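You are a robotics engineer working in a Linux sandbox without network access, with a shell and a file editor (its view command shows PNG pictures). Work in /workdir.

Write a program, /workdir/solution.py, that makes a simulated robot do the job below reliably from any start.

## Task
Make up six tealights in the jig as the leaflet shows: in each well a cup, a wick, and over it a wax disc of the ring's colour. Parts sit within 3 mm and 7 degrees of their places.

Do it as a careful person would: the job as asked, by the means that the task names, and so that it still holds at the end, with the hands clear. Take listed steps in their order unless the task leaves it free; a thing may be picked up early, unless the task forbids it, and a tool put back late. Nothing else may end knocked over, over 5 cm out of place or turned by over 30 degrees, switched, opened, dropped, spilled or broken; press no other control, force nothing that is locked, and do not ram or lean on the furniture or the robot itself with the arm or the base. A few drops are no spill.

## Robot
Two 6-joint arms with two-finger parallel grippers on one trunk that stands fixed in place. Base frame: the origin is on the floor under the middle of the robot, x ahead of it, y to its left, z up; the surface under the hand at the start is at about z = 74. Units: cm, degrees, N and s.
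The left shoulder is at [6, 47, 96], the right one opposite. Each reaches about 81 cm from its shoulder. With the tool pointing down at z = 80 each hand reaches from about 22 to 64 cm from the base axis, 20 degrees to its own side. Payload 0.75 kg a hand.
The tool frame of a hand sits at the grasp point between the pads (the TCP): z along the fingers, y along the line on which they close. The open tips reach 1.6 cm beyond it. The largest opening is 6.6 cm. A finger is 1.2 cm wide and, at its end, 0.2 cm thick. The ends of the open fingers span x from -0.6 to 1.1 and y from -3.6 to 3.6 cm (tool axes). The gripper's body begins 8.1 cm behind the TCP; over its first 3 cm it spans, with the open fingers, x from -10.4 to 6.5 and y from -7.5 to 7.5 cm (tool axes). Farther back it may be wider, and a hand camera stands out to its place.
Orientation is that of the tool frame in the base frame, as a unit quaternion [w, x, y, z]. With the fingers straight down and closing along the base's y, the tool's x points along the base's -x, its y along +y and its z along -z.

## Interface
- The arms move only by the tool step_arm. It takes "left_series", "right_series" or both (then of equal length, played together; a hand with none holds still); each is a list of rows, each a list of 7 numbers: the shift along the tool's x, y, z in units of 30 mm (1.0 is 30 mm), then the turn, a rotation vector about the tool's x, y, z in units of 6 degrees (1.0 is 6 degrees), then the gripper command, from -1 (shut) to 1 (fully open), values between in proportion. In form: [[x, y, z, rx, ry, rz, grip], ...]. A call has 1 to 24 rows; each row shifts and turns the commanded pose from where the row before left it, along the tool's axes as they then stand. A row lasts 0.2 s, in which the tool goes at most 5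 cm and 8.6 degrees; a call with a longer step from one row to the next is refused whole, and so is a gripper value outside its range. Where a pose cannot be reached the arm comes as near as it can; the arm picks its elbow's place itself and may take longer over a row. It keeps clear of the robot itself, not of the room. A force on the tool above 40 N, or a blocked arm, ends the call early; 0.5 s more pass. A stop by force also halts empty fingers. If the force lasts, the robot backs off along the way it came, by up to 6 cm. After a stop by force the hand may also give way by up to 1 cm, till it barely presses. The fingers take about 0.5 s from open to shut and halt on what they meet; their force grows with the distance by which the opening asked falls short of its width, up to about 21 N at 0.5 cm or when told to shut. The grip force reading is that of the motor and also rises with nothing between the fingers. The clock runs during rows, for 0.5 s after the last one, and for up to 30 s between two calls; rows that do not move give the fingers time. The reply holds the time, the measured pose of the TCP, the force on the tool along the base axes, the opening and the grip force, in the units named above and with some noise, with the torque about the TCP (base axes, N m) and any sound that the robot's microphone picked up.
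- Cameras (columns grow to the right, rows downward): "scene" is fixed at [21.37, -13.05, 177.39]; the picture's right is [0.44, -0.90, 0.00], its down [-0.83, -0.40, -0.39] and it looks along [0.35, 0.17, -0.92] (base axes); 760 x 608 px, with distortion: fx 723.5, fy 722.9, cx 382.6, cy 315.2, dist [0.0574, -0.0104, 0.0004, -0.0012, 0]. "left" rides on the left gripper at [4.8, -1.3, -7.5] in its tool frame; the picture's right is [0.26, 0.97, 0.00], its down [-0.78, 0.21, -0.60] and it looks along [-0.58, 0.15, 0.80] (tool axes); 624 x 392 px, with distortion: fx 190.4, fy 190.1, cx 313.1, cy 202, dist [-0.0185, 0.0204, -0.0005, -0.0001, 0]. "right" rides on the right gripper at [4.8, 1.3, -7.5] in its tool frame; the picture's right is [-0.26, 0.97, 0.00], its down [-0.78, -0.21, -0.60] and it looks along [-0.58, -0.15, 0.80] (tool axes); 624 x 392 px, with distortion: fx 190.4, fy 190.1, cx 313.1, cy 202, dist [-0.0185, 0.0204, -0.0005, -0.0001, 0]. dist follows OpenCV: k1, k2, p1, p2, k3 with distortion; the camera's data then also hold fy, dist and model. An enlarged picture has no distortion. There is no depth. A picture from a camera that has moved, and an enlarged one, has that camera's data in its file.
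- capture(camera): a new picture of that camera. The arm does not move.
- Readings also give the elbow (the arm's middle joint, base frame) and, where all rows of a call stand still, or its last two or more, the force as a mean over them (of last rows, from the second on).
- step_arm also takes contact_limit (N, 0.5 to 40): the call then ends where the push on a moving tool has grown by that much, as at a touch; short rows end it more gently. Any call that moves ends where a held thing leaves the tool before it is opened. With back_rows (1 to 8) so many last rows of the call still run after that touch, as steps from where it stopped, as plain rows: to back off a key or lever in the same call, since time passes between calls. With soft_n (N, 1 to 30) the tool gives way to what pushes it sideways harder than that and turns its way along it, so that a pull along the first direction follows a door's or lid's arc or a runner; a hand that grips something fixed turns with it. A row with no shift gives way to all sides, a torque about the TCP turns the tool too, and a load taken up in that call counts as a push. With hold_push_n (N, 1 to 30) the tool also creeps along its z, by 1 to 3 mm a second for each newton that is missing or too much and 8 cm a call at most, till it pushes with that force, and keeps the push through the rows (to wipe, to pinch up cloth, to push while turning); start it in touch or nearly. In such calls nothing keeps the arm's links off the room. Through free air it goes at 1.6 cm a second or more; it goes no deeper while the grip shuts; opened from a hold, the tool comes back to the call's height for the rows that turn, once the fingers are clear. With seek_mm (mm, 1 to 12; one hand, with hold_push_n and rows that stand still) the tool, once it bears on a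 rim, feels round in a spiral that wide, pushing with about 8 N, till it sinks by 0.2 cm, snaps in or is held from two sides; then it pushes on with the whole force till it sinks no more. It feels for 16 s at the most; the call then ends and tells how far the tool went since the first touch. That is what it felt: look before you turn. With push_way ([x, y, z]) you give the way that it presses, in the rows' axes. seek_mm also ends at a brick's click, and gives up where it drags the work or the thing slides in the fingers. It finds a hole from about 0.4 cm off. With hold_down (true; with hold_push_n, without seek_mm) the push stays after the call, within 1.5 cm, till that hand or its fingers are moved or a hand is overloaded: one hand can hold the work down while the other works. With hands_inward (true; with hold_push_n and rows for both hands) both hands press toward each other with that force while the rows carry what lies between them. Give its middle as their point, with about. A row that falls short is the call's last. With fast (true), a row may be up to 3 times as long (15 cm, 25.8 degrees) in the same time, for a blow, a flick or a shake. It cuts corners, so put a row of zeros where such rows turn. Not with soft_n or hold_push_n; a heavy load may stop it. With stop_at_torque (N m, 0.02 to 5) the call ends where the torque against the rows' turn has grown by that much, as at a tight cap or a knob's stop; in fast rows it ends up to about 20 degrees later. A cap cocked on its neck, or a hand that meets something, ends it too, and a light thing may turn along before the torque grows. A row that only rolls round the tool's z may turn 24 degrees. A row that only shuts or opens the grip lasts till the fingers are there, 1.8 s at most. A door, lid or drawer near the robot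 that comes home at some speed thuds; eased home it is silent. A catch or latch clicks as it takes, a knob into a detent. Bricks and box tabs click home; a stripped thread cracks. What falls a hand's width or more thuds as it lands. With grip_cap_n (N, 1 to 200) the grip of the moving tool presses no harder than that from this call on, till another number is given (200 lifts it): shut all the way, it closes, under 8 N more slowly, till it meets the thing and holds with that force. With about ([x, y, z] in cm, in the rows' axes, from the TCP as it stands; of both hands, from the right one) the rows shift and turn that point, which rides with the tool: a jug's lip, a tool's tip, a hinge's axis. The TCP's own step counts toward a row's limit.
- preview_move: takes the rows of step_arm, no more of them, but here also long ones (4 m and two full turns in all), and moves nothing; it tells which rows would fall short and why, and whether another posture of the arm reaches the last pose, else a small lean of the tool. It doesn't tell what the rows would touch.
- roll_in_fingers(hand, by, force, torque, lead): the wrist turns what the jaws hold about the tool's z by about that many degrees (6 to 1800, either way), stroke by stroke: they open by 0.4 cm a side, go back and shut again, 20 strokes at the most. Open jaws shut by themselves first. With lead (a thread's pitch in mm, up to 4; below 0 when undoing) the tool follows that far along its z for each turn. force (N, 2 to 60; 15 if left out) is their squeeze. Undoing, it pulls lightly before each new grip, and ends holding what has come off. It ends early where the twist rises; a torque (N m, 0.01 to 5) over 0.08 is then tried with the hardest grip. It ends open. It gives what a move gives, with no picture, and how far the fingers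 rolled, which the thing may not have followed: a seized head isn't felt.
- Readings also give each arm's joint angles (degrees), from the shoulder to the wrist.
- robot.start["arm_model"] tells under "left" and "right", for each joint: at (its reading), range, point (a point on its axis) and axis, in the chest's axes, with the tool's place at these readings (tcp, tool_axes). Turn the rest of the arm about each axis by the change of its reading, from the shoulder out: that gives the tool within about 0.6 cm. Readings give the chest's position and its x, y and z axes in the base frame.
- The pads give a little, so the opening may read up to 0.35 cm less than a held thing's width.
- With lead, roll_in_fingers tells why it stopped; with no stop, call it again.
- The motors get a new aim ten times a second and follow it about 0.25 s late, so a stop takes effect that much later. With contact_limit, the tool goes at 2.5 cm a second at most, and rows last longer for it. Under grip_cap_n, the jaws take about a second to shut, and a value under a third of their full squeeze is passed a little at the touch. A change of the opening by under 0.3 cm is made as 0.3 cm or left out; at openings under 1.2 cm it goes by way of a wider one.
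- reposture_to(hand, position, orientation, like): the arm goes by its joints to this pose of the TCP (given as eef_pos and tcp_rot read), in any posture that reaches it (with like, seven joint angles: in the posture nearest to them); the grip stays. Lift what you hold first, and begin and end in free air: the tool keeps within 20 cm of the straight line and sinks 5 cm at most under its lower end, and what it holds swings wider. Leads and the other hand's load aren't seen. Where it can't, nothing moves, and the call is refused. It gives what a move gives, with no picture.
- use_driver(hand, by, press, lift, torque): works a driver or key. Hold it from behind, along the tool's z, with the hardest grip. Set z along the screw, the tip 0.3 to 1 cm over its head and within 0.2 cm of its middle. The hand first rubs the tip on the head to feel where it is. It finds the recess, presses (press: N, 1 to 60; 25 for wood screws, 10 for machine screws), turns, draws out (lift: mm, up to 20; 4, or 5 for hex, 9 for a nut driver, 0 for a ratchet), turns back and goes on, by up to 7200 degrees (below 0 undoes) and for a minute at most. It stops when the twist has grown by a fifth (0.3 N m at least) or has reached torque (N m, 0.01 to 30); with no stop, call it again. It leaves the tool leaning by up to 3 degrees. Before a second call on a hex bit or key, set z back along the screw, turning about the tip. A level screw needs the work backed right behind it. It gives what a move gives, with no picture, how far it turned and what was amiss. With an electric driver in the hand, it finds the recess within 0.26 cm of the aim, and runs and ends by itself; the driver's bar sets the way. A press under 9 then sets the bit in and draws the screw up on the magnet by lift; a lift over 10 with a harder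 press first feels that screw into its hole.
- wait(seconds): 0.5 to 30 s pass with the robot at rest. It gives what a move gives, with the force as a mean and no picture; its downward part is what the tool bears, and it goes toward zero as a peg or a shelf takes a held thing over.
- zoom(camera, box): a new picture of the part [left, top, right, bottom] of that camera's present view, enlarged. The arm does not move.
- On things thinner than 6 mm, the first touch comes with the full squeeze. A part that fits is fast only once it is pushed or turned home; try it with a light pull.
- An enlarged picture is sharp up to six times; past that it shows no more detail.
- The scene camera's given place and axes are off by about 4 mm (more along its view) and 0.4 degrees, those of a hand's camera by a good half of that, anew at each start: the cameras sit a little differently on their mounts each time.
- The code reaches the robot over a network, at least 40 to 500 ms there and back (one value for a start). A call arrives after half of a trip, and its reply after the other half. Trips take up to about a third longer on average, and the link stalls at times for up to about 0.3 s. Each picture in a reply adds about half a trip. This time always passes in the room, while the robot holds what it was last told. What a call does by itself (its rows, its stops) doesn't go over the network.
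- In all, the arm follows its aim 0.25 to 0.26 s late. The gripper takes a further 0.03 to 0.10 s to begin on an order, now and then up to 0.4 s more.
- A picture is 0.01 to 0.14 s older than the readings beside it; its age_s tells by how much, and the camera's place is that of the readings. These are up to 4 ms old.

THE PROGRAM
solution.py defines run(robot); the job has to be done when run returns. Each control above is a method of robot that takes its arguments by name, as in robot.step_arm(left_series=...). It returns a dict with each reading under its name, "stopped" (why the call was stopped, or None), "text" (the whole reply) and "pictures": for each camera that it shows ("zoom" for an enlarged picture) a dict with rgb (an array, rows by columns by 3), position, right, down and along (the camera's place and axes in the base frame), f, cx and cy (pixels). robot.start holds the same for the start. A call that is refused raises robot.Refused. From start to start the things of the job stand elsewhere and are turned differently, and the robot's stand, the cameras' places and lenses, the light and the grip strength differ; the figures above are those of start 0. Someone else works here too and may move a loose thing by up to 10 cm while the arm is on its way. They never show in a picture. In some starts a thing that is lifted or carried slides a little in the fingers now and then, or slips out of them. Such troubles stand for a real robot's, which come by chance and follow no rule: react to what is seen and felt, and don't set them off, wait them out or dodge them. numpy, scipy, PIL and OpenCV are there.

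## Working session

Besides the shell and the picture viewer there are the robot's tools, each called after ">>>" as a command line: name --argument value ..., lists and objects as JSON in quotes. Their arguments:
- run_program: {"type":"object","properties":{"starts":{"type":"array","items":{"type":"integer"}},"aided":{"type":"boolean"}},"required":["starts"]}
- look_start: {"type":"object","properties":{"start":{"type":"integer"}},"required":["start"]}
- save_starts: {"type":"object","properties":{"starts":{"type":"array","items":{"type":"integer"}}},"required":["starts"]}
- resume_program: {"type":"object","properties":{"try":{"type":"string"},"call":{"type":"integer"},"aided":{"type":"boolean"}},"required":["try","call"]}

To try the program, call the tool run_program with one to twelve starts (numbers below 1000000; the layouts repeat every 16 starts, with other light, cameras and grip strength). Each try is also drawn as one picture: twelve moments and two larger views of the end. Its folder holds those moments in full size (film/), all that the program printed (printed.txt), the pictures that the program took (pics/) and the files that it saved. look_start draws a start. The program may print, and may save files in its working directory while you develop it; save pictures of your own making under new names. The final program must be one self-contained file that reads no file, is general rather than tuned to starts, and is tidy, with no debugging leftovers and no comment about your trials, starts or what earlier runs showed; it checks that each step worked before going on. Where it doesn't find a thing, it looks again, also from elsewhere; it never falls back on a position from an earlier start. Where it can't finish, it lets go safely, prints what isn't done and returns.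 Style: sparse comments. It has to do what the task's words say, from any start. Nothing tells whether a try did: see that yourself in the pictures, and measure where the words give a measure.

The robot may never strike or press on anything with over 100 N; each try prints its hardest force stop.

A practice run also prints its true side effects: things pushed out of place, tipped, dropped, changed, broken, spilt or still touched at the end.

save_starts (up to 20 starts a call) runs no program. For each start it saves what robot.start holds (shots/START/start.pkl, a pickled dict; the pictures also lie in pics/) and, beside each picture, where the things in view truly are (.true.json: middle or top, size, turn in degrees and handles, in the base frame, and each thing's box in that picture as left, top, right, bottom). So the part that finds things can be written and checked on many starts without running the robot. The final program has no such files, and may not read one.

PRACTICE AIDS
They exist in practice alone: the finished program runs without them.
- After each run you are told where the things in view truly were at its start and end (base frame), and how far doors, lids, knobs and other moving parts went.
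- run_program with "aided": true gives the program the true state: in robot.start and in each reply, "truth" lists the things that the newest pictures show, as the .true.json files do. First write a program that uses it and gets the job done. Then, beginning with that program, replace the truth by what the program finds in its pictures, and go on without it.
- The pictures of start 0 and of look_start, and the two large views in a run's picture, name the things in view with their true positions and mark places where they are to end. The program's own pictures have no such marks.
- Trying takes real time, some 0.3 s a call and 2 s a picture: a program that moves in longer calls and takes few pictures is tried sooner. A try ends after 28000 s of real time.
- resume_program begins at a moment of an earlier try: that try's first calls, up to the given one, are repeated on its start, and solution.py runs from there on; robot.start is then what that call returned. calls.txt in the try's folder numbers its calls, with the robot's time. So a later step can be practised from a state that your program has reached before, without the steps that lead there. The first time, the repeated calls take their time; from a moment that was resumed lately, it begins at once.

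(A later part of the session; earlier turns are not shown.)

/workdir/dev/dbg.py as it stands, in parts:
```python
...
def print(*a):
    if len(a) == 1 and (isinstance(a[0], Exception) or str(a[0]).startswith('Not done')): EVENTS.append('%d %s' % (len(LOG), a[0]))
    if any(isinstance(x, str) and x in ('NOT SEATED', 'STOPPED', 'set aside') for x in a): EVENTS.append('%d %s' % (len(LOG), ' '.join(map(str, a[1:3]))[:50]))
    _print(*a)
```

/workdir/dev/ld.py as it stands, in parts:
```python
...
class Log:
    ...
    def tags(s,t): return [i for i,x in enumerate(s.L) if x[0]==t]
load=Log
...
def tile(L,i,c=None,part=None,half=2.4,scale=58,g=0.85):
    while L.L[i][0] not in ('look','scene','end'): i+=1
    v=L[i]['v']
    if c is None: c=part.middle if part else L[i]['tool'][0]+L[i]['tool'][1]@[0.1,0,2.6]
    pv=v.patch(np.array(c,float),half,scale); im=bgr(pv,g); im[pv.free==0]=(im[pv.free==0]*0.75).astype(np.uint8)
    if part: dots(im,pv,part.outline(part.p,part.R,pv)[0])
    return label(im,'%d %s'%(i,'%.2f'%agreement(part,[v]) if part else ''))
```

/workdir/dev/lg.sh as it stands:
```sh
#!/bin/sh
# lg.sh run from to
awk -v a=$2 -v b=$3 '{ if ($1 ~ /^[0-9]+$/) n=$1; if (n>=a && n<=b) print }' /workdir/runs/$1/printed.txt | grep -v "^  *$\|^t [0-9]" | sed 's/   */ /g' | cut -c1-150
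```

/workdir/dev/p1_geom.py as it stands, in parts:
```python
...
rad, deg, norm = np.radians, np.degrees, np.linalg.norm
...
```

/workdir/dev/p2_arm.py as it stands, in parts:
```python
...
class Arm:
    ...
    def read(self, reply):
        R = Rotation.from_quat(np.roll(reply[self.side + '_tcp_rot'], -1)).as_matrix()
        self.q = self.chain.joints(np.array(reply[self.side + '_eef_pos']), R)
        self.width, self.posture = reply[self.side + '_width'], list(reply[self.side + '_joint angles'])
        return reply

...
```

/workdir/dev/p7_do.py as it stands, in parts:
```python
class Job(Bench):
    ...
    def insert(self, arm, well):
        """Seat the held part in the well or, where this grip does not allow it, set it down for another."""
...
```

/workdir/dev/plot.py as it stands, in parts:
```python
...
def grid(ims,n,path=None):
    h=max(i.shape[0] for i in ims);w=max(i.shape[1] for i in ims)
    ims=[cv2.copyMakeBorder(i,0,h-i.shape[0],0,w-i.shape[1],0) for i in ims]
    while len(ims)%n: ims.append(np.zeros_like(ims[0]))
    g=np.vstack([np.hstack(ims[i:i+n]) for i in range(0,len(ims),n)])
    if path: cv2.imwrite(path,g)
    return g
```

```bash
cd /workdir && ls runs | tail -12 && sh dev/lg.sh 024_start4 0 130
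```

```text
018_start3
019_start4
020_start4
021_start4
022_start0
022_start1
022_start4
023_start1
023_start4
024_start0
024_start3
024_start4
 21 9 survey [45.82 -2.85 76.2 ] -1.80 [6, 6, 6] [6, 6, 6]
 24 38 cal right 1 [ 48. 37. -54. -0. 61. -0.] rms mm 0.00 deg 0.00
 25 41 cal right 2 [ 46. 50. -84. 4. 26. 43.] rms mm 0.01 deg 0.03
 26 45 cal right 3 [ 44. 22. -24. 9. 86. -4.] rms mm 0.03 deg 0.02
 27 49 cal right 4 [ 61. 42. -73. -40. 48. -5.] rms mm 0.09 deg 0.03
 27 66 stroke [37.33 0.71 76.2 ] [-1. 0.03] 6.00 True from [45.82 -2.85 76.2 ] -1.80
 28 84 stroke [31.27 0.62 76.25] [-0.96 0.29] 6.00 True from [40.07 -2.62 76.25] 5.50
 32 94 cal left 1 [-60. 40. -58. 0. 66. 0.] rms mm 0.00 deg 0.00
 33 100 cal left 2 [ -69. 55. -98. 51. 24. -102.] rms mm 0.03 deg 0.01
 34 108 cal left 3 [-49. 55. -98. -53. 24. 97.] rms mm 0.07 deg 0.03
 35 112 cal left 4 [-41. 20. -32. -35. 91. 108.] rms mm 0.08 deg 0.03
 36 125 cal left 5 [ -76. 21. -35. 33. 89. -115.] rms mm 0.09 deg 0.05
 37 129 cal left 6 [-41. 20. -32. -35. 91. -71.] rms mm 0.11 deg 0.06
 38 139 cal left 7 [-77. 21. -34. 33. 90. 66.] rms mm 0.13 deg 0.05
 39 143 cal left 8 [-67. 54. -92. 30. 29. 54.] rms mm 0.14 deg 0.06
 40 154 cal left 9 [-51. 53. -91. -32. 29. -60.] rms mm 0.14 deg 0.06
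 41 158 cal left 10 [ -74. 38. -63. 32. 65. -123.] rms mm 0.14 deg 0.06
 44 170 cal right 1 [ 57. 41. -62. 3. 64. -2.] rms mm 0.00 deg 0.00
 45 173 cal right 2 [ 67. 56. -100. -51. 24. 55.] rms mm 0.06 deg 0.02
 46 178 cal right 3 [ 47. 56. -100. 57. 24. -57.] rms mm 0.06 deg 0.02
 47 184 cal right 4 [ 49. 21. -25. 19. 96. -100.] rms mm 0.04 deg 0.02
 48 194 cal right 5 [ 66. 21. -26. -12. 95. 97.] rms mm 0.06 deg 0.02
 49 204 cal right 6 [ 75. 23. -38. -31. 88. -68.] rms mm 0.08 deg 0.03
 50 214 cal right 7 [ 39. 22. -36. 37. 90. 66.] rms mm 0.12 deg 0.03
 51 218 cal right 8 [ 73. 40. -66. -31. 64. 120.] rms mm 0.11 deg 0.03
 52 231 cal right 9 [ 41. 39. -65. 36. 66. -122.] rms mm 0.14 deg 0.03
 53 234 cal right 10 [ 63. 53. -87. -16. 36. -72.] rms mm 0.13 deg 0.04
 54 244 ident <cup [47.53 40.58 74.74] t21@89 s0.71> hover 0.10
 55 244 grasp left tilt 21 beta 0 [-0. -0. 2.25] q [ 2. 45. -92. -30. 47. -30.] room [0.34]
 56 248 ident <cup [47.54 40.55 74.64] t20@90 s0.64> hover 0.01
 57 248 grasp left tilt 20 beta 0 [-0. -0. 2.25] q [ 2. 45. -92. -29. 47. -31.] room [0.35]
 57 255 settle True [-0.11 0.08 -0.37] (0.1, 0.06, 5)
 58 260 held [-0.07 0.01 2.25] beta 0 d [-0.06 0.01 0.04] 0.3 deg s0.55 w 3.55
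 60 268 jig d [ 0.01 -0.02 -0.01] 0.01 deg q0.52
 61 268 held [-0.09 0.04 2.24] beta 1 d [-0.02 0.02 -0.01] 0.5 deg s0.63 w 3.55
 62 272 settle True [ 0.03 0.38 -0.08] (0.06, 0.15)
 62 273 settle True [-0.03 -0.21 -0.17] (0.12, 0.1)
 64 280 SEATED 1 <cup [26.93 1.73 75.52] t1@87 s0.71> off [ 0. 0.02 -0.02]
 66 286 ident <cup [46.87 28.96 74.96] t1@-62 s0.71> hover 0.04
 67 286 grasp left tilt 1 beta 0 [-0. 0. 2.25] q [-23. 43. -84. -0. 50. 4.] room [0.53]
 68 288 ident <cup [46.86 28.93 74.87] t1@159 s0.69> hover -0.06
 69 288 grasp left tilt 1 beta 0 [0. 0. 2.25] q [-23. 44. -85. -1. 47. 10.] room [0.53]
 69 295 settle True [ 0.17 -0.03 -0.41] (0.1, 0.06, 5)
the cup is not in the fingers as it was
 70 309 settle True [-0.03 0.83 0.33] (0.3, 0.08, 4)
 72 317 ident <cup [32.8 15.3 73.81] t7@32 s0.54> hover -0.42
 73 317 set aside
 76 325 ident <cup [32.93 15.44 74. ] t5@-63 s0.58> hover -0.16
 77 325 grasp left tilt 5 beta 0 [-0. 0. 2.25] q [-49. 44. -88. 1. 50. 9.] room [0.64]
 78 328 ident <cup [33.04 15.1 74.44] t23@94 s0.58> hover -0.29
 79 328 grasp left tilt 10 beta 15 [-0.43 0. 2.32] q [-43. 48. -97. -17. 39. 33.] room [0.75]
 80 330 ident <cup [32.91 15.39 73.8 ] t5@-36 s0.58> hover -0.37
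 81 330 grasp left tilt 5 beta 0 [0. 0. 2.25] q [-48. 43. -88. -2. 50. 16.] room [0.46]
 82 332 ident <cup [33.01 15.12 74.53] t24@89 s0.59> hover -0.21
 83 332 grasp left tilt 11 beta 15 [-0.43 0. 2.32] q [-43. 48. -97. -18. 40. 38.] room [0.74]
 83 338 settle True [ 0.02 0.33 -0.33] (0.1, 0.06, 5)
the cup is not in the fingers as it was
 104 352 survey [33.97 -0.58 76.2 ] 8.00 [4, 6, 6] [5, 6, 6]
 106 384 ident <cup [ 44.35 -48.99 75.84] t82@-37 s0.45> hover 0.02
 107 384 grasp right tilt 40 beta 75 [0.72 0. 1.44] q [ -25. 45. -103. 60. 50. -41.] room [-0.32]
no cup there
 128 398 survey [33.97 -0.58 76.2 ] 8.00 [4, 6, 6] [5, 6, 6]
 130 429 ident <cup [46.87 21.99 74.97] t1@-94 s0.74> hover 0.04
```

```bash
cd /workdir && cat > /tmp/a.py <<'E'
exec(open('/workdir/dev/ld.py').read())
L=load('024_start4')
for i in range(54,86): print(i,L.L[i][0], L.L[i][1].get('width'), L.L[i][1].get('t'))
ims=[tile(L,57),tile(L,60),tile(L,69),tile(L,70,[32.9,15.3,74.7]),tile(L,71,[32.9,15.3,74.7]),tile(L,74,[32.9,15.3,74.7]),tile(L,77,[32.9,15.3,74.7]),tile(L,83,half=3.5,scale=40)]
grid(ims,4,'/tmp/a.png')
E
python3 /tmp/a.py; ls runs/024_start4; grep -n -i "grip_cap\|stop" runs/024_start4/calls.txt | head -20
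```

```text
54 ident None None
55 look 5.0 248.3
56 ident None None
57 look 3.55 259.8
58 held None None
59 look 3.55 267.8
60 look 3.55 267.8
61 held None None
62 look 5.48 278.3
63 look 5.48 280.3
64 claim None None
65 look 4.96 285.9
66 ident None None
67 look 4.96 287.8
68 ident None None
69 look 3.18 299.6
70 look 5.51 314.9
71 look 5.51 316.8
72 ident None None
73 scene None None
74 scene None None
75 look 5.0 325.4
76 ident None None
77 look 5.0 327.5
78 ident None None
79 look 5.0 329.8
80 ident None None
81 look 5.0 332.0
82 ident None None
83 look 0.04 345.6
84 scene None None
85 scene None None
calls.txt
film
film.png
log.pkl
pics
printed.txt
solution.py
```

View /tmp/a.png

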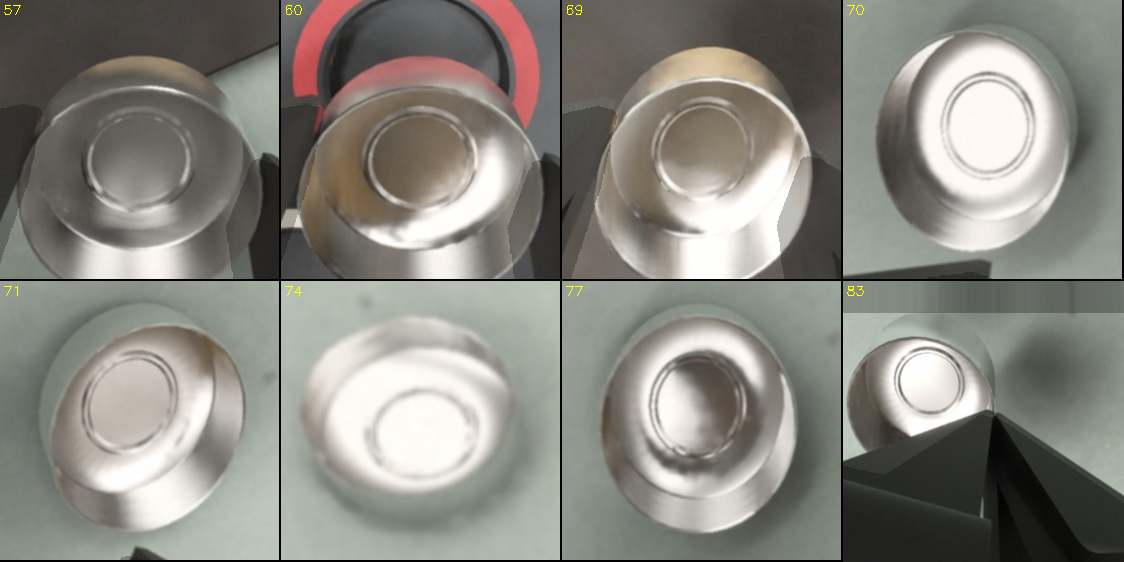

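```bash
cd /workdir && head -c 1500 runs/024_start4/calls.txt; echo; awk 'NR>1' runs/024_start4/calls.txt | awk '{print}' | sed -n '150,215p' | cut -c1-220
```

```text
1 0.8 s reposture_to
2 4.6 s step_arm
3 5.4 s reposture_to
4 9.2 s step_arm
5 9.3 s zoom
6 9.6 s zoom
7 9.8 s zoom
8 10.3 s zoom
9 11.6 s zoom
10 13.0 s zoom
11 14.3 s zoom
12 15.7 s zoom
13 17.0 s zoom
14 18.3 s zoom
15 19.5 s zoom
16 20.8 s zoom
17 22.2 s zoom
18 23.6 s zoom
19 24.9 s zoom
20 26.2 s zoom
21 27.4 s zoom
22 28.6 s zoom
23 29.8 s zoom
24 30.9 s zoom
25 32.2 s zoom
26 37.7 s step_arm
27 37.8 s zoom
28 41.0 s step_arm
29 41.1 s zoom
30 45.0 s step_arm
31 45.1 s zoom
32 48.9 s step_arm
33 49.0 s zoom
34 52.9 s step_arm
35 55.1 s step_arm
36 58.5 s step_arm
37 61.7 s step_arm
38 63.3 s step_arm
39 65.9 s step_arm
40 67.9 s step_arm
41 68.0 s zoom
42 70.8 s step_arm
43 73.0 s step_arm
44 76.2 s step_arm
45 79.4 s step_arm
46 81.2 s step_arm
47 83.6 s step_arm
48 85.8 s step_arm
49 85.9 s zoom
50 90.0 s step_arm
51 90.0 s zoom
52 90.3 s zoom
53 94.2 s step_arm
54 94.3 s zoom
55 99.5 s step_arm
56 99.6 s zoom
57 104.0 s step_arm
58 108.2 s step_arm
59 108.3 s zoom
60 112.3 s step_arm
61 112.3 s zoom
62 116.7 s step_arm
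63 120.7 s step_arm
64 124.7 s step_arm
65 124.8 s zoom
66 129.2 s step_arm
67 129.3 s zoom
68 134.4 s step_arm
69 139.4 s step_arm
70 139.5 s zoom
71 143.2 s step_arm
72 143.2 s zoom
73 148.6 s step_arm
74 153.7 s step_arm
75 153.8 s zoom
76 157.7 s step_arm
77 157.8 s zoom
78 161.8 s step_arm
79 165.3 s step_arm
80 165.4 s zoom
81 165.7 s zoom
82 169.6 s step_arm
83 169.7 s zoom
84 173.2 s step_arm
85 173.3 s zoom
86 178.1 s step_arm
87 178.1 s zoom

151 313.2 s step_arm
152 314.9 s step_arm
153 314.9 s zoom
154 316.8 s step_arm
155 316.9 s zoom
156 321.1 s step_arm
157 321.2 s zoom
158 321.5 s zoom
159 325.4 s step_arm
160 325.5 s zoom
161 327.5 s step_arm
162 327.6 s zoom
163 329.8 s step_arm
164 329.9 s zoom
165 332.0 s step_arm
166 332.1 s zoom
167 333.4 s step_arm
168 336.4 s step_arm
169 337.4 s step_arm
170 338.4 s step_arm
171 343.0 s step_arm
172 345.6 s step_arm
173 345.7 s zoom
174 347.6 s step_arm
175 348.4 s reposture_to
176 352.2 s step_arm
177 352.3 s zoom
178 352.6 s zoom
179 352.8 s zoom
180 354.3 s zoom
181 355.8 s zoom
182 357.3 s zoom
183 358.9 s zoom
184 360.3 s zoom
185 361.9 s zoom
186 363.2 s zoom
187 364.7 s zoom
188 366.3 s zoom
189 367.8 s zoom
190 369.3 s zoom
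191 370.8 s zoom
192 372.1 s zoom
193 373.6 s zoom
194 374.8 s zoom
195 376.2 s zoom
196 377.7 s zoom
197 384.2 s step_arm
198 384.3 s zoom
199 387.8 s step_arm
200 387.9 s zoom
201 390.2 s step_arm
202 391.0 s reposture_to
203 394.4 s step_arm
204 397.8 s step_arm
205 397.9 s zoom
206 398.2 s zoom
207 398.4 s zoom
208 399.8 s zoom
209 401.3 s zoom
210 402.8 s zoom
211 404.3 s zoom
212 405.8 s zoom
213 407.3 s zoom
214 408.6 s zoom
215 410.1 s zoom
216 411.5 s zoom
```

```bash
cd /workdir && grep -h "held " runs/02[0-4]*/printed.txt | awk '{print $NF}' | sort -n | uniq -c | tr '\n' ';'
```

```text
      1 0.08;      7 0.09;      7 0.10;      6 0.11;      6 0.12;     14 0.14;      9 0.15;      4 3.28;     12 3.29;      2 3.31;      5 3.33;      1 3.36;      2 3.37;      4 3.38;      4 3.39;      2 3.51;      2 3.54;     17 3.55;      2 3.56;     14 3.59;      3 3.61;      3 3.63;      5 3.64;      5 3.66;     14 3.67;      6 3.70;
```

```bash
cd /workdir && sed -n '112,150p' runs/024_start4/calls.txt | tr '\n' ';'; cat > /tmp/a.py <<'E'
exec(open('/workdir/dev/ld.py').read())
L=load('024_start4')
S=L.L[L.tags('sends')[0]][1]['s']
for s in S:
    if 56<=s[0]<=70: print(s[0],s[1],s[2],deg(s[3]),deg(s[5]-s[3]),s[7])
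E
python3 /tmp/a.py
```

```text
112 249.7 s step_arm;113 252.2 s step_arm;114 253.2 s step_arm;115 254.2 s step_arm;116 255.2 s step_arm;117 257.2 s step_arm;118 259.8 s step_arm;119 259.9 s zoom;120 263.9 s step_arm;121 267.8 s step_arm;122 267.8 s zoom;123 268.0 s zoom;124 270.5 s step_arm;125 271.5 s step_arm;126 273.1 s step_arm;127 274.3 s step_arm;128 276.7 s step_arm;129 278.3 s step_arm;130 278.4 s zoom;131 280.3 s step_arm;132 280.4 s zoom;133 285.9 s step_arm;134 286.0 s zoom;135 287.8 s step_arm;136 287.9 s zoom;137 289.2 s step_arm;138 291.6 s step_arm;139 292.6 s step_arm;140 293.6 s step_arm;141 294.6 s step_arm;142 297.1 s step_arm;143 299.6 s step_arm;144 299.7 s zoom;145 301.6 s step_arm;146 302.4 s reposture_to;147 305.9 s step_arm;148 308.3 s step_arm;149 309.3 s step_arm;150 310.5 s step_arm;57 left 2 [  2.45  50.84 -91.69 -27.2   52.81 -33.35] [-0.05  0.25 -0.31 -0.   -0.5  -0.15] [7.3, -0.3, -3.3]
57 left 9 [  2.29  45.81 -92.49 -28.97  47.18 -30.89] [-0.07 -0.22  0.11 -0.38  0.04  0.22] [-4.3, 1.4, 2.8]
57 left 2 [  2.23  45.21 -92.38 -29.34  46.67 -30.67] [-0.03 -0.16  0.02 -0.09  0.1   0.21] [-1.7, 0.3, 3.6]
57 left 2 [  2.35  45.05 -92.13 -29.43  47.12 -30.46] [-0.03 -0.01  0.26  0.22  0.23 -0.12] [-4.6, -1.5, -1.0]
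57 left 2 [  2.32  44.98 -91.96 -29.21  47.35 -30.59] [ 0.05 -0.09  0.04 -0.1   0.07  0.14] [-0.3, 0.4, 2.1]
57 left 2 [  2.37  44.9  -91.92 -29.3   47.43 -30.45] [ 0.02 -0.09 -0.22  0.01 -0.14  0.1 ] [2.6, 1.1, 4.1]
57 left 10 [  2.19  51.02 -91.88 -26.78  52.37 -34.37] [-0.14 -0.04 -0.02  0.22 -0.06 -0.1 ] [-0.6, -0.2, -5.7]
59 left 30 [-64.29  40.69 -68.12  -1.07  62.79   2.42] [ 0.07 -0.02 -0.2  -0.06 -0.1  -0.03] [-3.3, 6.2, 1.4]
62 left 9 [-64.3   37.07 -69.03  -1.02  58.33   2.16] [-0.09  0.15 -0.26  0.02 -0.11 -0.01] [1.8, -2.4, 3.3]
62 left 2 [-64.31  37.22 -69.29  -1.    58.01   2.15] [-0.   -0.04  0.03  0.07  0.1  -0.05] [0.2, -1.7, 0.3]
62 left 5 [-64.33  36.36 -69.25  -0.92  57.3    2.08] [-0.05 -0.09  0.13  0.1   0.1  -0.25] [-2.6, 6.3, 2.6]
62 left 2 [-64.38  36.27 -69.12  -0.82  57.4    1.82] [-0.04  0.08 -0.15 -0.05 -0.23 -0.01] [-2.5, 5.1, 2.9]
62 left 9 [-64.37  39.66 -68.46  -0.94  61.4    2.07] [ 0.06 -0.02 -0.02 -0.2   0.09  0.34] [0.1, 0.5, -6.1]
62 left 5 [-60.02  36.93 -63.22  -0.93  63.88   6.43] [-0.    0.01 -0.08  0.13  0.16 -0.34] [-4.4, 9.2, 1.6]
63 left 6 [-68.98  38.2  -65.76  -0.98  62.68  -2.51] [-0.03 -0.05  0.14  0.07 -0.01  0.25] [5.1, -11.7, -3.5]
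65 left 24 [-17.82  44.49 -72.82  -0.44  67.35   2.31] [-0.09 -0.1   0.24 -0.02  0.07  0.03] [-2.0, 0.7, 1.9]
67 left 5 [-23.29  47.64 -82.92  -0.48  55.     4.16] [-0.06  0.08  0.09  0.11  0.3  -0.01] [10.6, -4.0, -3.0]
69 left 2 [-23.29  47.64 -82.92  -0.48  55.     4.16] [-0.1   0.06  0.12 -0.01  0.18  0.02] [9.6, -4.5, -3.5]
69 left 9 [-23.1   44.11 -85.13  -0.94  47.86   9.87] [-0.01 -0.04 -0.2   0.34 -0.21 -0.42] [0.5, -0.7, 3.0]
69 left 2 [-23.21  43.51 -84.95  -0.6   47.65   9.45] [ 0.09 -0.16  0.09 -0.19 -0.04  0.11] [-7.6, 3.9, 2.0]
69 left 2 [-23.13  43.35 -84.62  -0.79  48.14   9.56] [-0.01 -0.04 -0.08 -0.03 -0.19  0.01] [-3.6, 1.1, -2.3]
69 left 2 [-23.14  43.31 -84.55  -0.82  48.26   9.56] [ 0.01 -0.   -0.1   0.   -0.25  0.01] [-3.5, 1.0, -2.1]
69 left 2 [-23.13  43.3  -84.65  -0.82  48.     9.57] [-0.05  0.04  0.26  0.12  0.54 -0.13] [-5.2, 1.7, 0.4]
69 left 10 [-23.13  48.45 -84.41  -0.97  52.93   9.9 ] [-0.03 -0.13  0.17 -0.03  0.13 -0.05] [0.8, 0.3, -5.0]
70 left 6 [-23.16  51.   -83.35  -1.02  56.58   9.89] [-0.02 -0.12  0.39 -0.07  0.31 -0.07] [2.2, -0.6, -5.3]
70 left 14 [-48.99  52.4  -91.88  -0.93  50.83  -2.6 ] [0.08 0.   0.42 0.01 0.27 0.06] [0.9, -0.9, 2.8]
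70 left 8 [-48.95  46.67 -92.64  -0.88  44.33  -2.64] [ 0.09 -0.2   0.31  0.01  0.28  0.05] [0.6, -1.9, 3.4]
70 left 2 [-48.86  45.97 -92.33  -0.87  44.6   -2.59] [-0.05  0.01  0.05  0.08 -0.02 -0.1 ] [-4.6, 6.3, 4.2]
70 left 2 [-48.91  45.99 -92.28  -0.79  44.58  -2.69] [ 0.02 -0.19  0.1   0.01  0.17  0.02] [-2.1, 2.0, 3.0]
70 left 11 [-48.92  52.49 -92.05  -0.93  50.76  -2.53] [-0.16 -0.14  0.23  0.14  0.25 -0.15] [-0.6, 0.8, -5.5]
70 left 5 [-43.61  50.72 -88.78  -0.89  52.23   2.77] [ 0.07  0.09 -0.22 -0.04 -0.44  0.17] [-6.5, 6.1, 0.4]
```

```bash
cd /workdir && cat > solution.py <<'E'
def run(robot):
    def p(t,r): print(t, r['t'], r['left_width'], r['left_grasp_force'], r['stopped'], r['left_ft_force'], [l for l in r['text'].split('\n') if 'sound' in l.lower()])
    p('start', robot.start)
    z=[0]*6
    p('grip', robot.step_arm(left_series=[z+[-1]]*2, grip_cap_n=4))
    p('wait', robot.wait(seconds=0.5))
    for i in range(3): p('up', robot.step_arm(left_series=[[0,0,-.3,0,0,0,-1]]*2))
E
```

```text
(no output)
```

>>> resume_program --try "024_start4" --call 141

```text
start 4: the program ran to its end; ended at 301 s after 5 calls; force stops 0; side effects: tl cup1 broken; tl cup1 is still touched; picture: runs/025_start4/film.png
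truly, at the start (base frame, cm): tealight jig middle [46.2, -2.8, 75.1], turned -2.0 degrees; tealight cup middle [48.0, 40.9, 75.4], turned 144.0 degrees; wick middle [68.6, 37.9, 75.7], turned 162.0 degrees; cream wax disc middle [54.7, -23.2, 75.5], turned -88.0 degrees; tealight cup middle [47.3, 29.0, 75.6], turned 90.0 degrees; wick middle [62.8, 16.6, 75.7], turned 167.0 degrees; red wax disc middle [46.2, -17.4, 75.5], turned -167.0 degrees; tealight cup middle [47.3, 22.0, 75.6], turned 90.0 degrees; wick middle [59.3, 34.1, 76.6], turned 164.0 degrees; green wax disc middle [58.7, -30.1, 75.5], turned 114.0 degrees; tealight cup middle [64.2, 34.3, 75.6], turned 73.0 degrees; wick middle [62.5, -25.5, 76.6], turned -175.0 degrees; red wax disc middle [67.3, -32.3, 75.5], turned -131.0 degrees; tealight cup middle [60.0, 28.1, 75.6], turned -16.0 degrees; wick middle [48.8, -29.6, 76.6], turned -155.0 degrees; green wax disc middle [52.6, -14.8, 75.5], turned 112.0 degrees
truly, at the end (base frame, cm): tealight jig middle [34.4, -0.5, 75.1], turned 8.0 degrees; tealight cup middle [27.3, 1.8, 76.3], turned 22.0 degrees; wick middle [68.6, 37.9, 75.7], turned 162.0 degrees; cream wax disc middle [54.7, -23.2, 75.5], turned -88.0 degrees; tealight cup middle [47.0, 29.3, 80.0], turned 90.0 degrees; wick middle [62.8, 16.6, 75.7], turned 167.0 degrees; red wax disc middle [46.2, -17.4, 75.5], turned -167.0 degrees; tealight cup middle [47.3, 22.0, 75.6], turned 90.0 degrees; wick middle [59.3, 34.1, 76.6], turned 164.0 degrees; green wax disc middle [58.7, -30.1, 75.5], turned 114.0 degrees; tealight cup middle [64.2, 34.3, 75.6], turned 73.0 degrees; wick middle [62.5, -25.5, 76.6], turned -175.0 degrees; red wax disc middle [67.3, -32.3, 75.5], turned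 -131.0 degrees; tealight cup middle [60.0, 28.1, 75.6], turned -16.0 degrees; wick middle [48.8, -29.6, 76.6], turned -155.0 degrees; green wax disc middle [52.6, -14.8, 75.5], turned 112.0 degrees
start 294.6 4.96 0.0 None [-5.0, 0.6, -1.5] []
grip 297.0 3.29 8.2 None [-4.5, 1.9, -0.1] []
wait 298.1 3.18 3.2 None [-2.9, 1.3, -0.4] []
up 299.1 3.18 3.8 None [1.1, 0.1, -5.8] []
up 300.1 3.18 3.5 None [-0.6, 0.5, -4.4] []
up 301.1 3.18 3.8 None [-0.4, 0.0, -5.5] []
```

```bash
cd /workdir && cat > solution.py <<'E'
def run(robot):
    def p(t,r): print(t, r['t'], r['left_width'], r['left_grasp_force'], r['stopped'], r['left_ft_force'])
    z=[0]*6
    g=lambda w: w/3.3-1
    for w,cap in ((3.7,200),(3.65,200),(3.6,200),(3.6,2),(3.55,2),(3.5,2),(3.4,2),(3.3,2),(3.55,200),(3.5,200),(0,1),(0,2),(0,2),(3.45,200),(3.4,200),(3.3,200)):
        p('grip %s cap %s'%(w,cap), robot.step_arm(left_series=[z+[g(w)]]*2, grip_cap_n=cap))
        p('   wait', robot.wait(seconds=0.5))
        r=robot.step_arm(left_series=[z+[g(4.4)]]*2, grip_cap_n=200)
    print(' '*1500)
E
```

```text
(no output)
```

>>> resume_program --try "024_start4" --call 141

```text
start 4: the program ran to its end; ended at 354 s after 48 calls; force stops 0; side effects: tl cup1 broken; picture: runs/026_start4/film.png
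truly, at the start (base frame, cm): tealight jig middle [46.2, -2.8, 75.1], turned -2.0 degrees; tealight cup middle [48.0, 40.9, 75.4], turned 144.0 degrees; wick middle [68.6, 37.9, 75.7], turned 162.0 degrees; cream wax disc middle [54.7, -23.2, 75.5], turned -88.0 degrees; tealight cup middle [47.3, 29.0, 75.6], turned 90.0 degrees; wick middle [62.8, 16.6, 75.7], turned 167.0 degrees; red wax disc middle [46.2, -17.4, 75.5], turned -167.0 degrees; tealight cup middle [47.3, 22.0, 75.6], turned 90.0 degrees; wick middle [59.3, 34.1, 76.6], turned 164.0 degrees; green wax disc middle [58.7, -30.1, 75.5], turned 114.0 degrees; tealight cup middle [64.2, 34.3, 75.6], turned 73.0 degrees; wick middle [62.5, -25.5, 76.6], turned -175.0 degrees; red wax disc middle [67.3, -32.3, 75.5], turned -131.0 degrees; tealight cup middle [60.0, 28.1, 75.6], turned -16.0 degrees; wick middle [48.8, -29.6, 76.6], turned -155.0 degrees; green wax disc middle [52.6, -14.8, 75.5], turned 112.0 degrees
truly, at the end (base frame, cm): tealight jig middle [34.4, -0.5, 75.1], turned 8.0 degrees; tealight cup middle [27.3, 1.8, 76.3], turned 22.0 degrees; wick middle [68.6, 37.9, 75.7], turned 162.0 degrees; cream wax disc middle [54.7, -23.2, 75.5], turned -88.0 degrees; tealight cup middle [47.4, 29.0, 75.6], turned 90.0 degrees; wick middle [62.8, 16.6, 75.7], turned 167.0 degrees; red wax disc middle [46.2, -17.4, 75.5], turned -167.0 degrees; tealight cup middle [47.3, 22.0, 75.6], turned 90.0 degrees; wick middle [59.3, 34.1, 76.6], turned 164.0 degrees; green wax disc middle [58.7, -30.1, 75.5], turned 114.0 degrees; tealight cup middle [64.2, 34.3, 75.6], turned 73.0 degrees; wick middle [62.5, -25.5, 76.6], turned -175.0 degrees; red wax disc middle [67.3, -32.3, 75.5], turned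 -131.0 degrees; tealight cup middle [60.0, 28.1, 75.6], turned -16.0 degrees; wick middle [48.8, -29.6, 76.6], turned -155.0 degrees; green wax disc middle [52.6, -14.8, 75.5], turned 112.0 degrees
[-2.4, 1.7, 0.0]
grip 3.4 cap 2 316.9 3.44 0.0 None [-1.9, 2.3, 0.1]
   wait 318.0 3.44 0.1 None [-3.6, 1.5, 0.5]
grip 3.3 cap 2 320.8 3.15 0.1 None [-3.5, 1.4, -0.3]
   wait 321.8 3.15 0.9 None [-2.2, 0.3, -0.5]
grip 3.55 cap 200 324.2 3.55 0.0 None [-0.7, -0.1, -0.5]
   wait 325.3 3.55 0.0 None [-1.0, 0.8, -0.4]
grip 3.5 cap 200 327.7 3.55 0.0 None [-2.6, 1.6, 0.2]
   wait 328.8 3.55 0.0 None [-3.1, 2.0, -0.1]
grip 0 cap 1 332.3 3.03 2.0 None [2.0, -1.1, 0.0]
   wait 333.4 3.03 2.1 None [1.2, 0.4, 0.3]
grip 0 cap 2 337.1 2.96 2.6 None [-1.2, 0.1, -0.6]
   wait 338.2 2.96 3.1 None [-1.0, 0.0, 0.4]
grip 0 cap 2 341.9 2.92 2.4 None [1.5, -1.1, -0.2]
   wait 342.9 2.92 2.8 None [1.3, -0.2, -1.0]
grip 3.45 cap 200 345.3 3.4 0.0 None [-1.3, -0.6, -0.1]
   wait 346.4 3.4 0.2 None [-1.8, -0.4, -0.3]
grip 3.4 cap 200 348.6 3.4 0.0 None [1.0, 0.0, 0.2]
   wait 349.7 3.4 0.0 None [1.1, 0.5, 0.2]
grip 3.3 cap 200 351.9 3.29 0.1 None [3.0, -1.3, 0.4]
   wait 353.0 3.29 0.0 None [2.0, -1.4, 1.0]
```

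```bash
cd /workdir && cat runs/026*/printed.txt | grep -v "^ *$"
```

```text
grip 3.7 cap 200 295.8 3.74 2.1 None [-5.4, 1.8, -0.7]
   wait 296.9 3.74 1.6 None [-4.7, 1.4, -1.7]
grip 3.65 cap 200 299.1 3.7 2.2 None [-0.9, 0.0, 0.9]
   wait 300.2 3.7 2.4 None [-2.0, -0.2, -0.4]
grip 3.6 cap 200 302.5 3.63 0.1 stopped in row 2 (left hand): the held thing left the tool; the commanded pose is now the measured one [-1.0, -0.6, -1.0]
   wait 303.6 3.63 0.1 None [0.6, 0.1, -0.7]
grip 3.6 cap 2 305.9 3.44 0.1 None [0.5, -0.2, -0.7]
   wait 307.1 3.44 0.1 None [0.5, -0.3, 0.4]
grip 3.55 cap 2 309.7 3.44 0.2 None [0.3, 0.1, -0.9]
   wait 310.8 3.44 0.1 None [0.5, -0.3, -0.9]
grip 3.5 cap 2 313.2 3.44 0.1 None [-3.2, 0.9, 0.7]
   wait 314.3 3.44 0.0 None [-2.4, 1.7, 0.0]
grip 3.4 cap 2 316.9 3.44 0.0 None [-1.9, 2.3, 0.1]
   wait 318.0 3.44 0.1 None [-3.6, 1.5, 0.5]
grip 3.3 cap 2 320.8 3.15 0.1 None [-3.5, 1.4, -0.3]
   wait 321.8 3.15 0.9 None [-2.2, 0.3, -0.5]
grip 3.55 cap 200 324.2 3.55 0.0 None [-0.7, -0.1, -0.5]
   wait 325.3 3.55 0.0 None [-1.0, 0.8, -0.4]
grip 3.5 cap 200 327.7 3.55 0.0 None [-2.6, 1.6, 0.2]
   wait 328.8 3.55 0.0 None [-3.1, 2.0, -0.1]
grip 0 cap 1 332.3 3.03 2.0 None [2.0, -1.1, 0.0]
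   wait 333.4 3.03 2.1 None [1.2, 0.4, 0.3]
grip 0 cap 2 337.1 2.96 2.6 None [-1.2, 0.1, -0.6]
   wait 338.2 2.96 3.1 None [-1.0, 0.0, 0.4]
grip 0 cap 2 341.9 2.92 2.4 None [1.5, -1.1, -0.2]
   wait 342.9 2.92 2.8 None [1.3, -0.2, -1.0]
grip 3.45 cap 200 345.3 3.4 0.0 None [-1.3, -0.6, -0.1]
   wait 346.4 3.4 0.2 None [-1.8, -0.4, -0.3]
grip 3.4 cap 200 348.6 3.4 0.0 None [1.0, 0.0, 0.2]
   wait 349.7 3.4 0.0 None [1.1, 0.5, 0.2]
grip 3.3 cap 200 351.9 3.29 0.1 None [3.0, -1.3, 0.4]
   wait 353.0 3.29 0.0 None [2.0, -1.4, 1.0]
```

```bash
cd /workdir && cat > solution.py <<'E'
def run(robot):
    z=[0]*6
    g=lambda w: w/3.3-1
    for cap in (1,2,3):
      for w in (4.96,4.2,4.25,4.3,4.35,4.4,4.45,4.9,5.0,5.05,5.1):
        r=robot.step_arm(left_series=[z+[g(w)]]*2, grip_cap_n=200)
        a=robot.step_arm(left_series=[z+[-1]]*2, grip_cap_n=cap)
        b=robot.wait(seconds=0.5)
        print(cap,w,r['left_width'],'%.1f'%(a['t']-r['t']),a['left_width'],a['left_grasp_force'],b['left_width'],b['left_grasp_force'],a['stopped'])
        if b['left_width']<3.35: print(' '*1500); return
    print(' '*1500)
E
```

```text
(no output)
```

>>> resume_program --try "024_start4" --call 141

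```text
start 4: the program ran to its end; ended at 303 s after 6 calls; force stops 0; side effects: tl cup1 broken; tl cup1 is still touched; picture: runs/027_start4/film.png
truly, at the start (base frame, cm): tealight jig middle [46.2, -2.8, 75.1], turned -2.0 degrees; tealight cup middle [48.0, 40.9, 75.4], turned 144.0 degrees; wick middle [68.6, 37.9, 75.7], turned 162.0 degrees; cream wax disc middle [54.7, -23.2, 75.5], turned -88.0 degrees; tealight cup middle [47.3, 29.0, 75.6], turned 90.0 degrees; wick middle [62.8, 16.6, 75.7], turned 167.0 degrees; red wax disc middle [46.2, -17.4, 75.5], turned -167.0 degrees; tealight cup middle [47.3, 22.0, 75.6], turned 90.0 degrees; wick middle [59.3, 34.1, 76.6], turned 164.0 degrees; green wax disc middle [58.7, -30.1, 75.5], turned 114.0 degrees; tealight cup middle [64.2, 34.3, 75.6], turned 73.0 degrees; wick middle [62.5, -25.5, 76.6], turned -175.0 degrees; red wax disc middle [67.3, -32.3, 75.5], turned -131.0 degrees; tealight cup middle [60.0, 28.1, 75.6], turned -16.0 degrees; wick middle [48.8, -29.6, 76.6], turned -155.0 degrees; green wax disc middle [52.6, -14.8, 75.5], turned 112.0 degrees
truly, at the end (base frame, cm): tealight jig middle [34.4, -0.5, 75.1], turned 8.0 degrees; tealight cup middle [27.3, 1.8, 76.3], turned 22.0 degrees; wick middle [68.6, 37.9, 75.7], turned 162.0 degrees; cream wax disc middle [54.7, -23.2, 75.5], turned -88.0 degrees; tealight cup middle [47.4, 29.0, 75.7], turned 90.0 degrees; wick middle [62.8, 16.6, 75.7], turned 167.0 degrees; red wax disc middle [46.2, -17.4, 75.5], turned -167.0 degrees; tealight cup middle [47.3, 22.0, 75.6], turned 90.0 degrees; wick middle [59.3, 34.1, 76.6], turned 164.0 degrees; green wax disc middle [58.7, -30.1, 75.5], turned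 114.0 degrees; tealight cup middle [64.2, 34.3, 75.6], turned 73.0 degrees; wick middle [62.5, -25.5, 76.6], turned -175.0 degrees; red wax disc middle [67.3, -32.3, 75.5], turned -131.0 degrees; tealight cup middle [60.0, 28.1, 75.6], turned -16.0 degrees; wick middle [48.8, -29.6, 76.6], turned -155.0 degrees; green wax disc middle [52.6, -14.8, 75.5], turned 112.0 degrees
1 4.96 4.96 1.8 3.74 1.3 3.74 1.6 None
1 4.2 4.22 2.0 3.37 9.8 3.26 2.1 None
```

```bash
cd /workdir && cat runs/027*/printed.txt | grep -v "^ *$"
```

```text
1 4.96 4.96 1.8 3.74 1.3 3.74 1.6 None
1 4.2 4.22 2.0 3.37 9.8 3.26 2.1 None
```

```bash
cd /workdir && cat > solution.py <<'E'
import cv2
def run(robot):
    z=[0]*3
    g=lambda w: w/3.3-1
    def p(t,r): print(t, r['t'], r['left_eef_pos'], r['left_width'], r['left_grasp_force'], r['stopped'], r['left_ft_force'])
    def look(): robot.zoom(camera='left', box=[200,110,440,290])
    p('0',robot.start)
    p('up',robot.step_arm(left_series=[[0,0,-.25]+z+[g(5)]]*4+[[0,1.83/12,0]+z+[g(1.6)]]*4+[[0,0,.25]+z+[g(1.6)]]*4))
    look()
    for cap in (4,200):
        p('grip',robot.step_arm(left_series=[z+z+[-1]]*2, grip_cap_n=cap)); p('w',robot.wait(seconds=0.5))
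        look()
        p('up',robot.step_arm(left_series=[[0,0,-.3]+z+[-1]]*4)); look()
        p('dn',robot.step_arm(left_series=[[0,0,.3]+z+[-1]]*4))
        p('open',robot.step_arm(left_series=[z+z+[g(1.6)]]*2, grip_cap_n=200)); look()
    p('up',robot.step_arm(left_series=[[0,0,-.4]+z+[g(1.6)]]*4)); look()
    print(' '*1500)
E
```

```text
(no output)
```

>>> resume_program --try "024_start4" --call 141

```text
start 4: the program ran to its end; ended at 313 s after 20 calls; force stops 0; side effects: none; picture: runs/028_start4/film.png
truly, at the start (base frame, cm): tealight jig middle [46.2, -2.8, 75.1], turned -2.0 degrees; tealight cup middle [48.0, 40.9, 75.4], turned 144.0 degrees; wick middle [68.6, 37.9, 75.7], turned 162.0 degrees; cream wax disc middle [54.7, -23.2, 75.5], turned -88.0 degrees; tealight cup middle [47.3, 29.0, 75.6], turned 90.0 degrees; wick middle [62.8, 16.6, 75.7], turned 167.0 degrees; red wax disc middle [46.2, -17.4, 75.5], turned -167.0 degrees; tealight cup middle [47.3, 22.0, 75.6], turned 90.0 degrees; wick middle [59.3, 34.1, 76.6], turned 164.0 degrees; green wax disc middle [58.7, -30.1, 75.5], turned 114.0 degrees; tealight cup middle [64.2, 34.3, 75.6], turned 73.0 degrees; wick middle [62.5, -25.5, 76.6], turned -175.0 degrees; red wax disc middle [67.3, -32.3, 75.5], turned -131.0 degrees; tealight cup middle [60.0, 28.1, 75.6], turned -16.0 degrees; wick middle [48.8, -29.6, 76.6], turned -155.0 degrees; green wax disc middle [52.6, -14.8, 75.5], turned 112.0 degrees
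truly, at the end (base frame, cm): tealight jig middle [34.4, -0.5, 75.1], turned 8.0 degrees; tealight cup middle [27.3, 1.8, 76.3], turned 22.0 degrees; wick middle [68.6, 37.9, 75.7], turned 162.0 degrees; cream wax disc middle [54.7, -23.2, 75.5], turned -88.0 degrees; tealight cup middle [46.9, 29.2, 75.6], turned 90.0 degrees; wick middle [62.8, 16.6, 75.7], turned 167.0 degrees; red wax disc middle [46.2, -17.4, 75.5], turned -167.0 degrees; tealight cup middle [47.3, 22.0, 75.6], turned 90.0 degrees; wick middle [59.3, 34.1, 76.6], turned 164.0 degrees; green wax disc middle [58.7, -30.1, 75.5], turned 114.0 degrees; tealight cup middle [64.2, 34.3, 75.6], turned 73.0 degrees; wick middle [62.5, -25.5, 76.6], turned -175.0 degrees; red wax disc middle [67.3, -32.3, 75.5], turned -131.0 degrees; tealight cup middle [60.0, 28.1, 75.6], turned -16.0 degrees; wick middle [48.8, -29.6, 76.6], turned -155.0 degrees; green wax disc middle [52.6, -14.8, 75.5], turned 112.0 degrees
0 294.6 [47.3, 29.1, 77.19] 4.96 0.0 None [-5.0, 0.6, -1.5]
up 297.6 [48.61, 30.49, 78.14] 1.55 0.1 None [-3.1, 1.0, 2.8]
grip 299.4 [48.65, 30.55, 78.02] 0.0 0.1 None [-4.3, 1.2, 3.0]
w 300.4 [48.66, 30.55, 78.01] 0.0 0.1 None [-4.2, 1.6, 2.6]
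up 302.0 [47.92, 30.8, 79.9] 0.0 0.0 None [-1.0, 0.2, -4.4]
dn 303.5 [48.76, 30.52, 78.26] 0.0 0.0 None [1.0, 0.9, 3.5]
open 304.7 [48.69, 30.49, 78.13] 1.59 0.0 None [-1.8, 0.1, 2.1]
grip 306.0 [48.77, 30.48, 78.02] 0.0 26.2 None [3.3, -1.2, 2.6]
w 307.1 [48.77, 30.49, 78.01] 0.0 25.5 None [3.1, -0.9, 4.1]
up 308.7 [48.0, 30.74, 79.99] 0.0 25.8 None [1.4, -0.9, -4.8]
dn 310.2 [48.8, 30.45, 78.28] 0.0 25.6 None [0.7, 0.2, 2.6]
open 311.4 [48.59, 30.54, 77.97] 1.59 0.0 None [-6.7, 2.4, 1.4]
up 312.9 [47.94, 30.75, 81.11] 1.59 0.1 None [-0.9, 0.4, -5.5]
```

```bash
cd /workdir && cat runs/028*/printed.txt | grep -v "^ *$"; ls runs/028*/pics | tail -20; cat > /tmp/a.py <<'E'
import cv2,glob,sys
sys.path.insert(0,'/workdir/dev')
from plot import grid
fs=sorted(glob.glob('/workdir/runs/028*/pics/*zoom*.png'))[-8:]
grid([cv2.resize(cv2.imread(f),(400,300)) for f in fs],4,'/tmp/a.png')
E
python3 /tmp/a.py
```

```text
0 294.6 [47.3, 29.1, 77.19] 4.96 0.0 None [-5.0, 0.6, -1.5]
up 297.6 [48.61, 30.49, 78.14] 1.55 0.1 None [-3.1, 1.0, 2.8]
grip 299.4 [48.65, 30.55, 78.02] 0.0 0.1 None [-4.3, 1.2, 3.0]
w 300.4 [48.66, 30.55, 78.01] 0.0 0.1 None [-4.2, 1.6, 2.6]
up 302.0 [47.92, 30.8, 79.9] 0.0 0.0 None [-1.0, 0.2, -4.4]
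dn 303.5 [48.76, 30.52, 78.26] 0.0 0.0 None [1.0, 0.9, 3.5]
open 304.7 [48.69, 30.49, 78.13] 1.59 0.0 None [-1.8, 0.1, 2.1]
grip 306.0 [48.77, 30.48, 78.02] 0.0 26.2 None [3.3, -1.2, 2.6]
w 307.1 [48.77, 30.49, 78.01] 0.0 25.5 None [3.1, -0.9, 4.1]
up 308.7 [48.0, 30.74, 79.99] 0.0 25.8 None [1.4, -0.9, -4.8]
dn 310.2 [48.8, 30.45, 78.28] 0.0 25.6 None [0.7, 0.2, 2.6]
open 311.4 [48.59, 30.54, 77.97] 1.59 0.0 None [-6.7, 2.4, 1.4]
up 312.9 [47.94, 30.75, 81.11] 1.59 0.1 None [-0.9, 0.4, -5.5]
176_zoom.json
176_zoom.png
179_zoom.json
179_zoom.png
181_zoom.json
181_zoom.png
184_zoom.json
184_zoom.png
187_zoom.json
187_zoom.png
189_zoom.json
189_zoom.png
193_zoom.json
193_zoom.png
195_zoom.json
195_zoom.png
```

View /tmp/a.png

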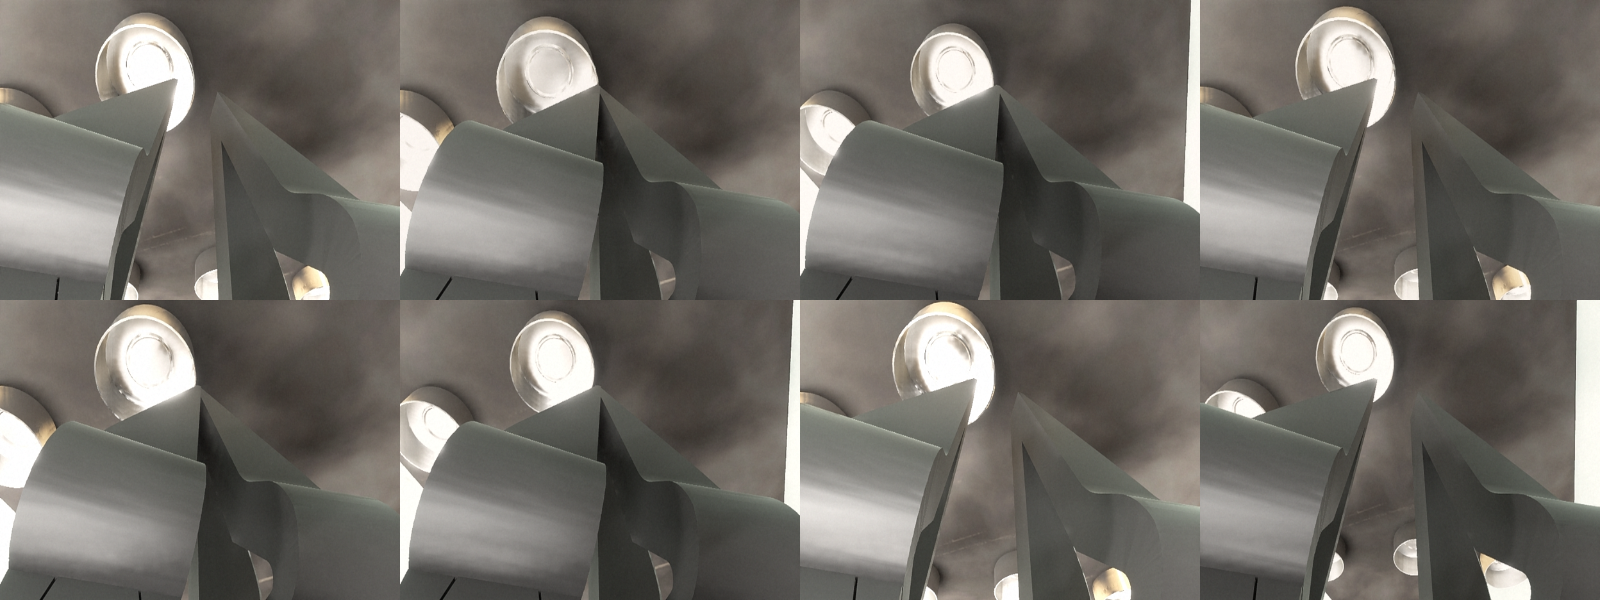

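```bash
cd /workdir && sed -i 's/\[\[0,0,.25\]+z+\[g(1.6)\]\]\*4/[[0,0,.33]+z+[g(1.6)]]*4/; s/\[\[0,0,.3\]+z+\[-1\]\]/[[0,0,.32]+z+[-1]]/' solution.py && grep -c "33" solution.py
```

```text
1
```

>>> resume_program --try "024_start4" --call 141

```text
start 4: the program ran to its end; ended at 313 s after 20 calls; force stops 0; side effects: none; picture: runs/029_start4/film.png
truly, at the start (base frame, cm): tealight jig middle [46.2, -2.8, 75.1], turned -2.0 degrees; tealight cup middle [48.0, 40.9, 75.4], turned 144.0 degrees; wick middle [68.6, 37.9, 75.7], turned 162.0 degrees; cream wax disc middle [54.7, -23.2, 75.5], turned -88.0 degrees; tealight cup middle [47.3, 29.0, 75.6], turned 90.0 degrees; wick middle [62.8, 16.6, 75.7], turned 167.0 degrees; red wax disc middle [46.2, -17.4, 75.5], turned -167.0 degrees; tealight cup middle [47.3, 22.0, 75.6], turned 90.0 degrees; wick middle [59.3, 34.1, 76.6], turned 164.0 degrees; green wax disc middle [58.7, -30.1, 75.5], turned 114.0 degrees; tealight cup middle [64.2, 34.3, 75.6], turned 73.0 degrees; wick middle [62.5, -25.5, 76.6], turned -175.0 degrees; red wax disc middle [67.3, -32.3, 75.5], turned -131.0 degrees; tealight cup middle [60.0, 28.1, 75.6], turned -16.0 degrees; wick middle [48.8, -29.6, 76.6], turned -155.0 degrees; green wax disc middle [52.6, -14.8, 75.5], turned 112.0 degrees
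truly, at the end (base frame, cm): tealight jig middle [34.4, -0.5, 75.1], turned 8.0 degrees; tealight cup middle [27.3, 1.8, 76.3], turned 22.0 degrees; wick middle [68.6, 37.9, 75.7], turned 162.0 degrees; cream wax disc middle [54.7, -23.2, 75.5], turned -88.0 degrees; tealight cup middle [47.5, 29.1, 75.6], turned 90.0 degrees; wick middle [62.8, 16.6, 75.7], turned 167.0 degrees; red wax disc middle [46.2, -17.4, 75.5], turned -167.0 degrees; tealight cup middle [47.3, 22.0, 75.6], turned 90.0 degrees; wick middle [59.3, 34.1, 76.6], turned 164.0 degrees; green wax disc middle [58.7, -30.1, 75.5], turned 114.0 degrees; tealight cup middle [64.2, 34.3, 75.6], turned 73.0 degrees; wick middle [62.5, -25.5, 76.6], turned -175.0 degrees; red wax disc middle [67.3, -32.3, 75.5], turned -131.0 degrees; tealight cup middle [60.0, 28.1, 75.6], turned -16.0 degrees; wick middle [48.8, -29.6, 76.6], turned -155.0 degrees; green wax disc middle [52.6, -14.8, 75.5], turned 112.0 degrees
0 294.6 [47.3, 29.1, 77.19] 4.96 0.0 None [-5.0, 0.6, -1.5]
up 297.7 [48.67, 30.47, 77.15] 1.55 0.1 None [-2.1, 0.9, 2.8]
grip 299.5 [48.66, 30.52, 77.13] 0.07 32.9 None [-6.4, 3.1, 4.5]
w 300.6 [48.65, 30.51, 77.13] 0.07 32.8 None [-5.4, 2.1, 3.3]
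up 302.1 [47.95, 30.73, 78.97] 0.07 32.8 None [-0.1, -0.5, -5.2]
dn 303.6 [48.77, 30.45, 77.15] 0.07 33.1 None [-1.7, 1.2, 6.3]
open 304.8 [48.83, 30.48, 77.08] 1.59 0.1 None [1.2, -0.3, 3.1]
grip 306.1 [48.81, 30.48, 77.05] 0.11 33.4 None [-0.1, 0.5, 7.1]
w 307.2 [48.81, 30.48, 77.05] 0.11 32.8 None [-0.5, 1.2, 7.0]
up 308.7 [48.06, 30.72, 78.78] 0.07 32.5 None [2.5, -0.6, -5.5]
dn 310.3 [48.79, 30.47, 77.04] 0.11 33.6 None [-2.9, 1.3, 9.2]
open 311.5 [48.86, 30.47, 76.81] 1.59 0.1 None [1.1, 0.4, 3.2]
up 313.0 [48.0, 30.8, 79.7] 1.59 0.2 None [0.6, 0.3, -4.9]
```

```bash
cd /workdir && sed -i 's/028/029/' /tmp/a.py; python3 /tmp/a.py
```

```text
(no output)
```

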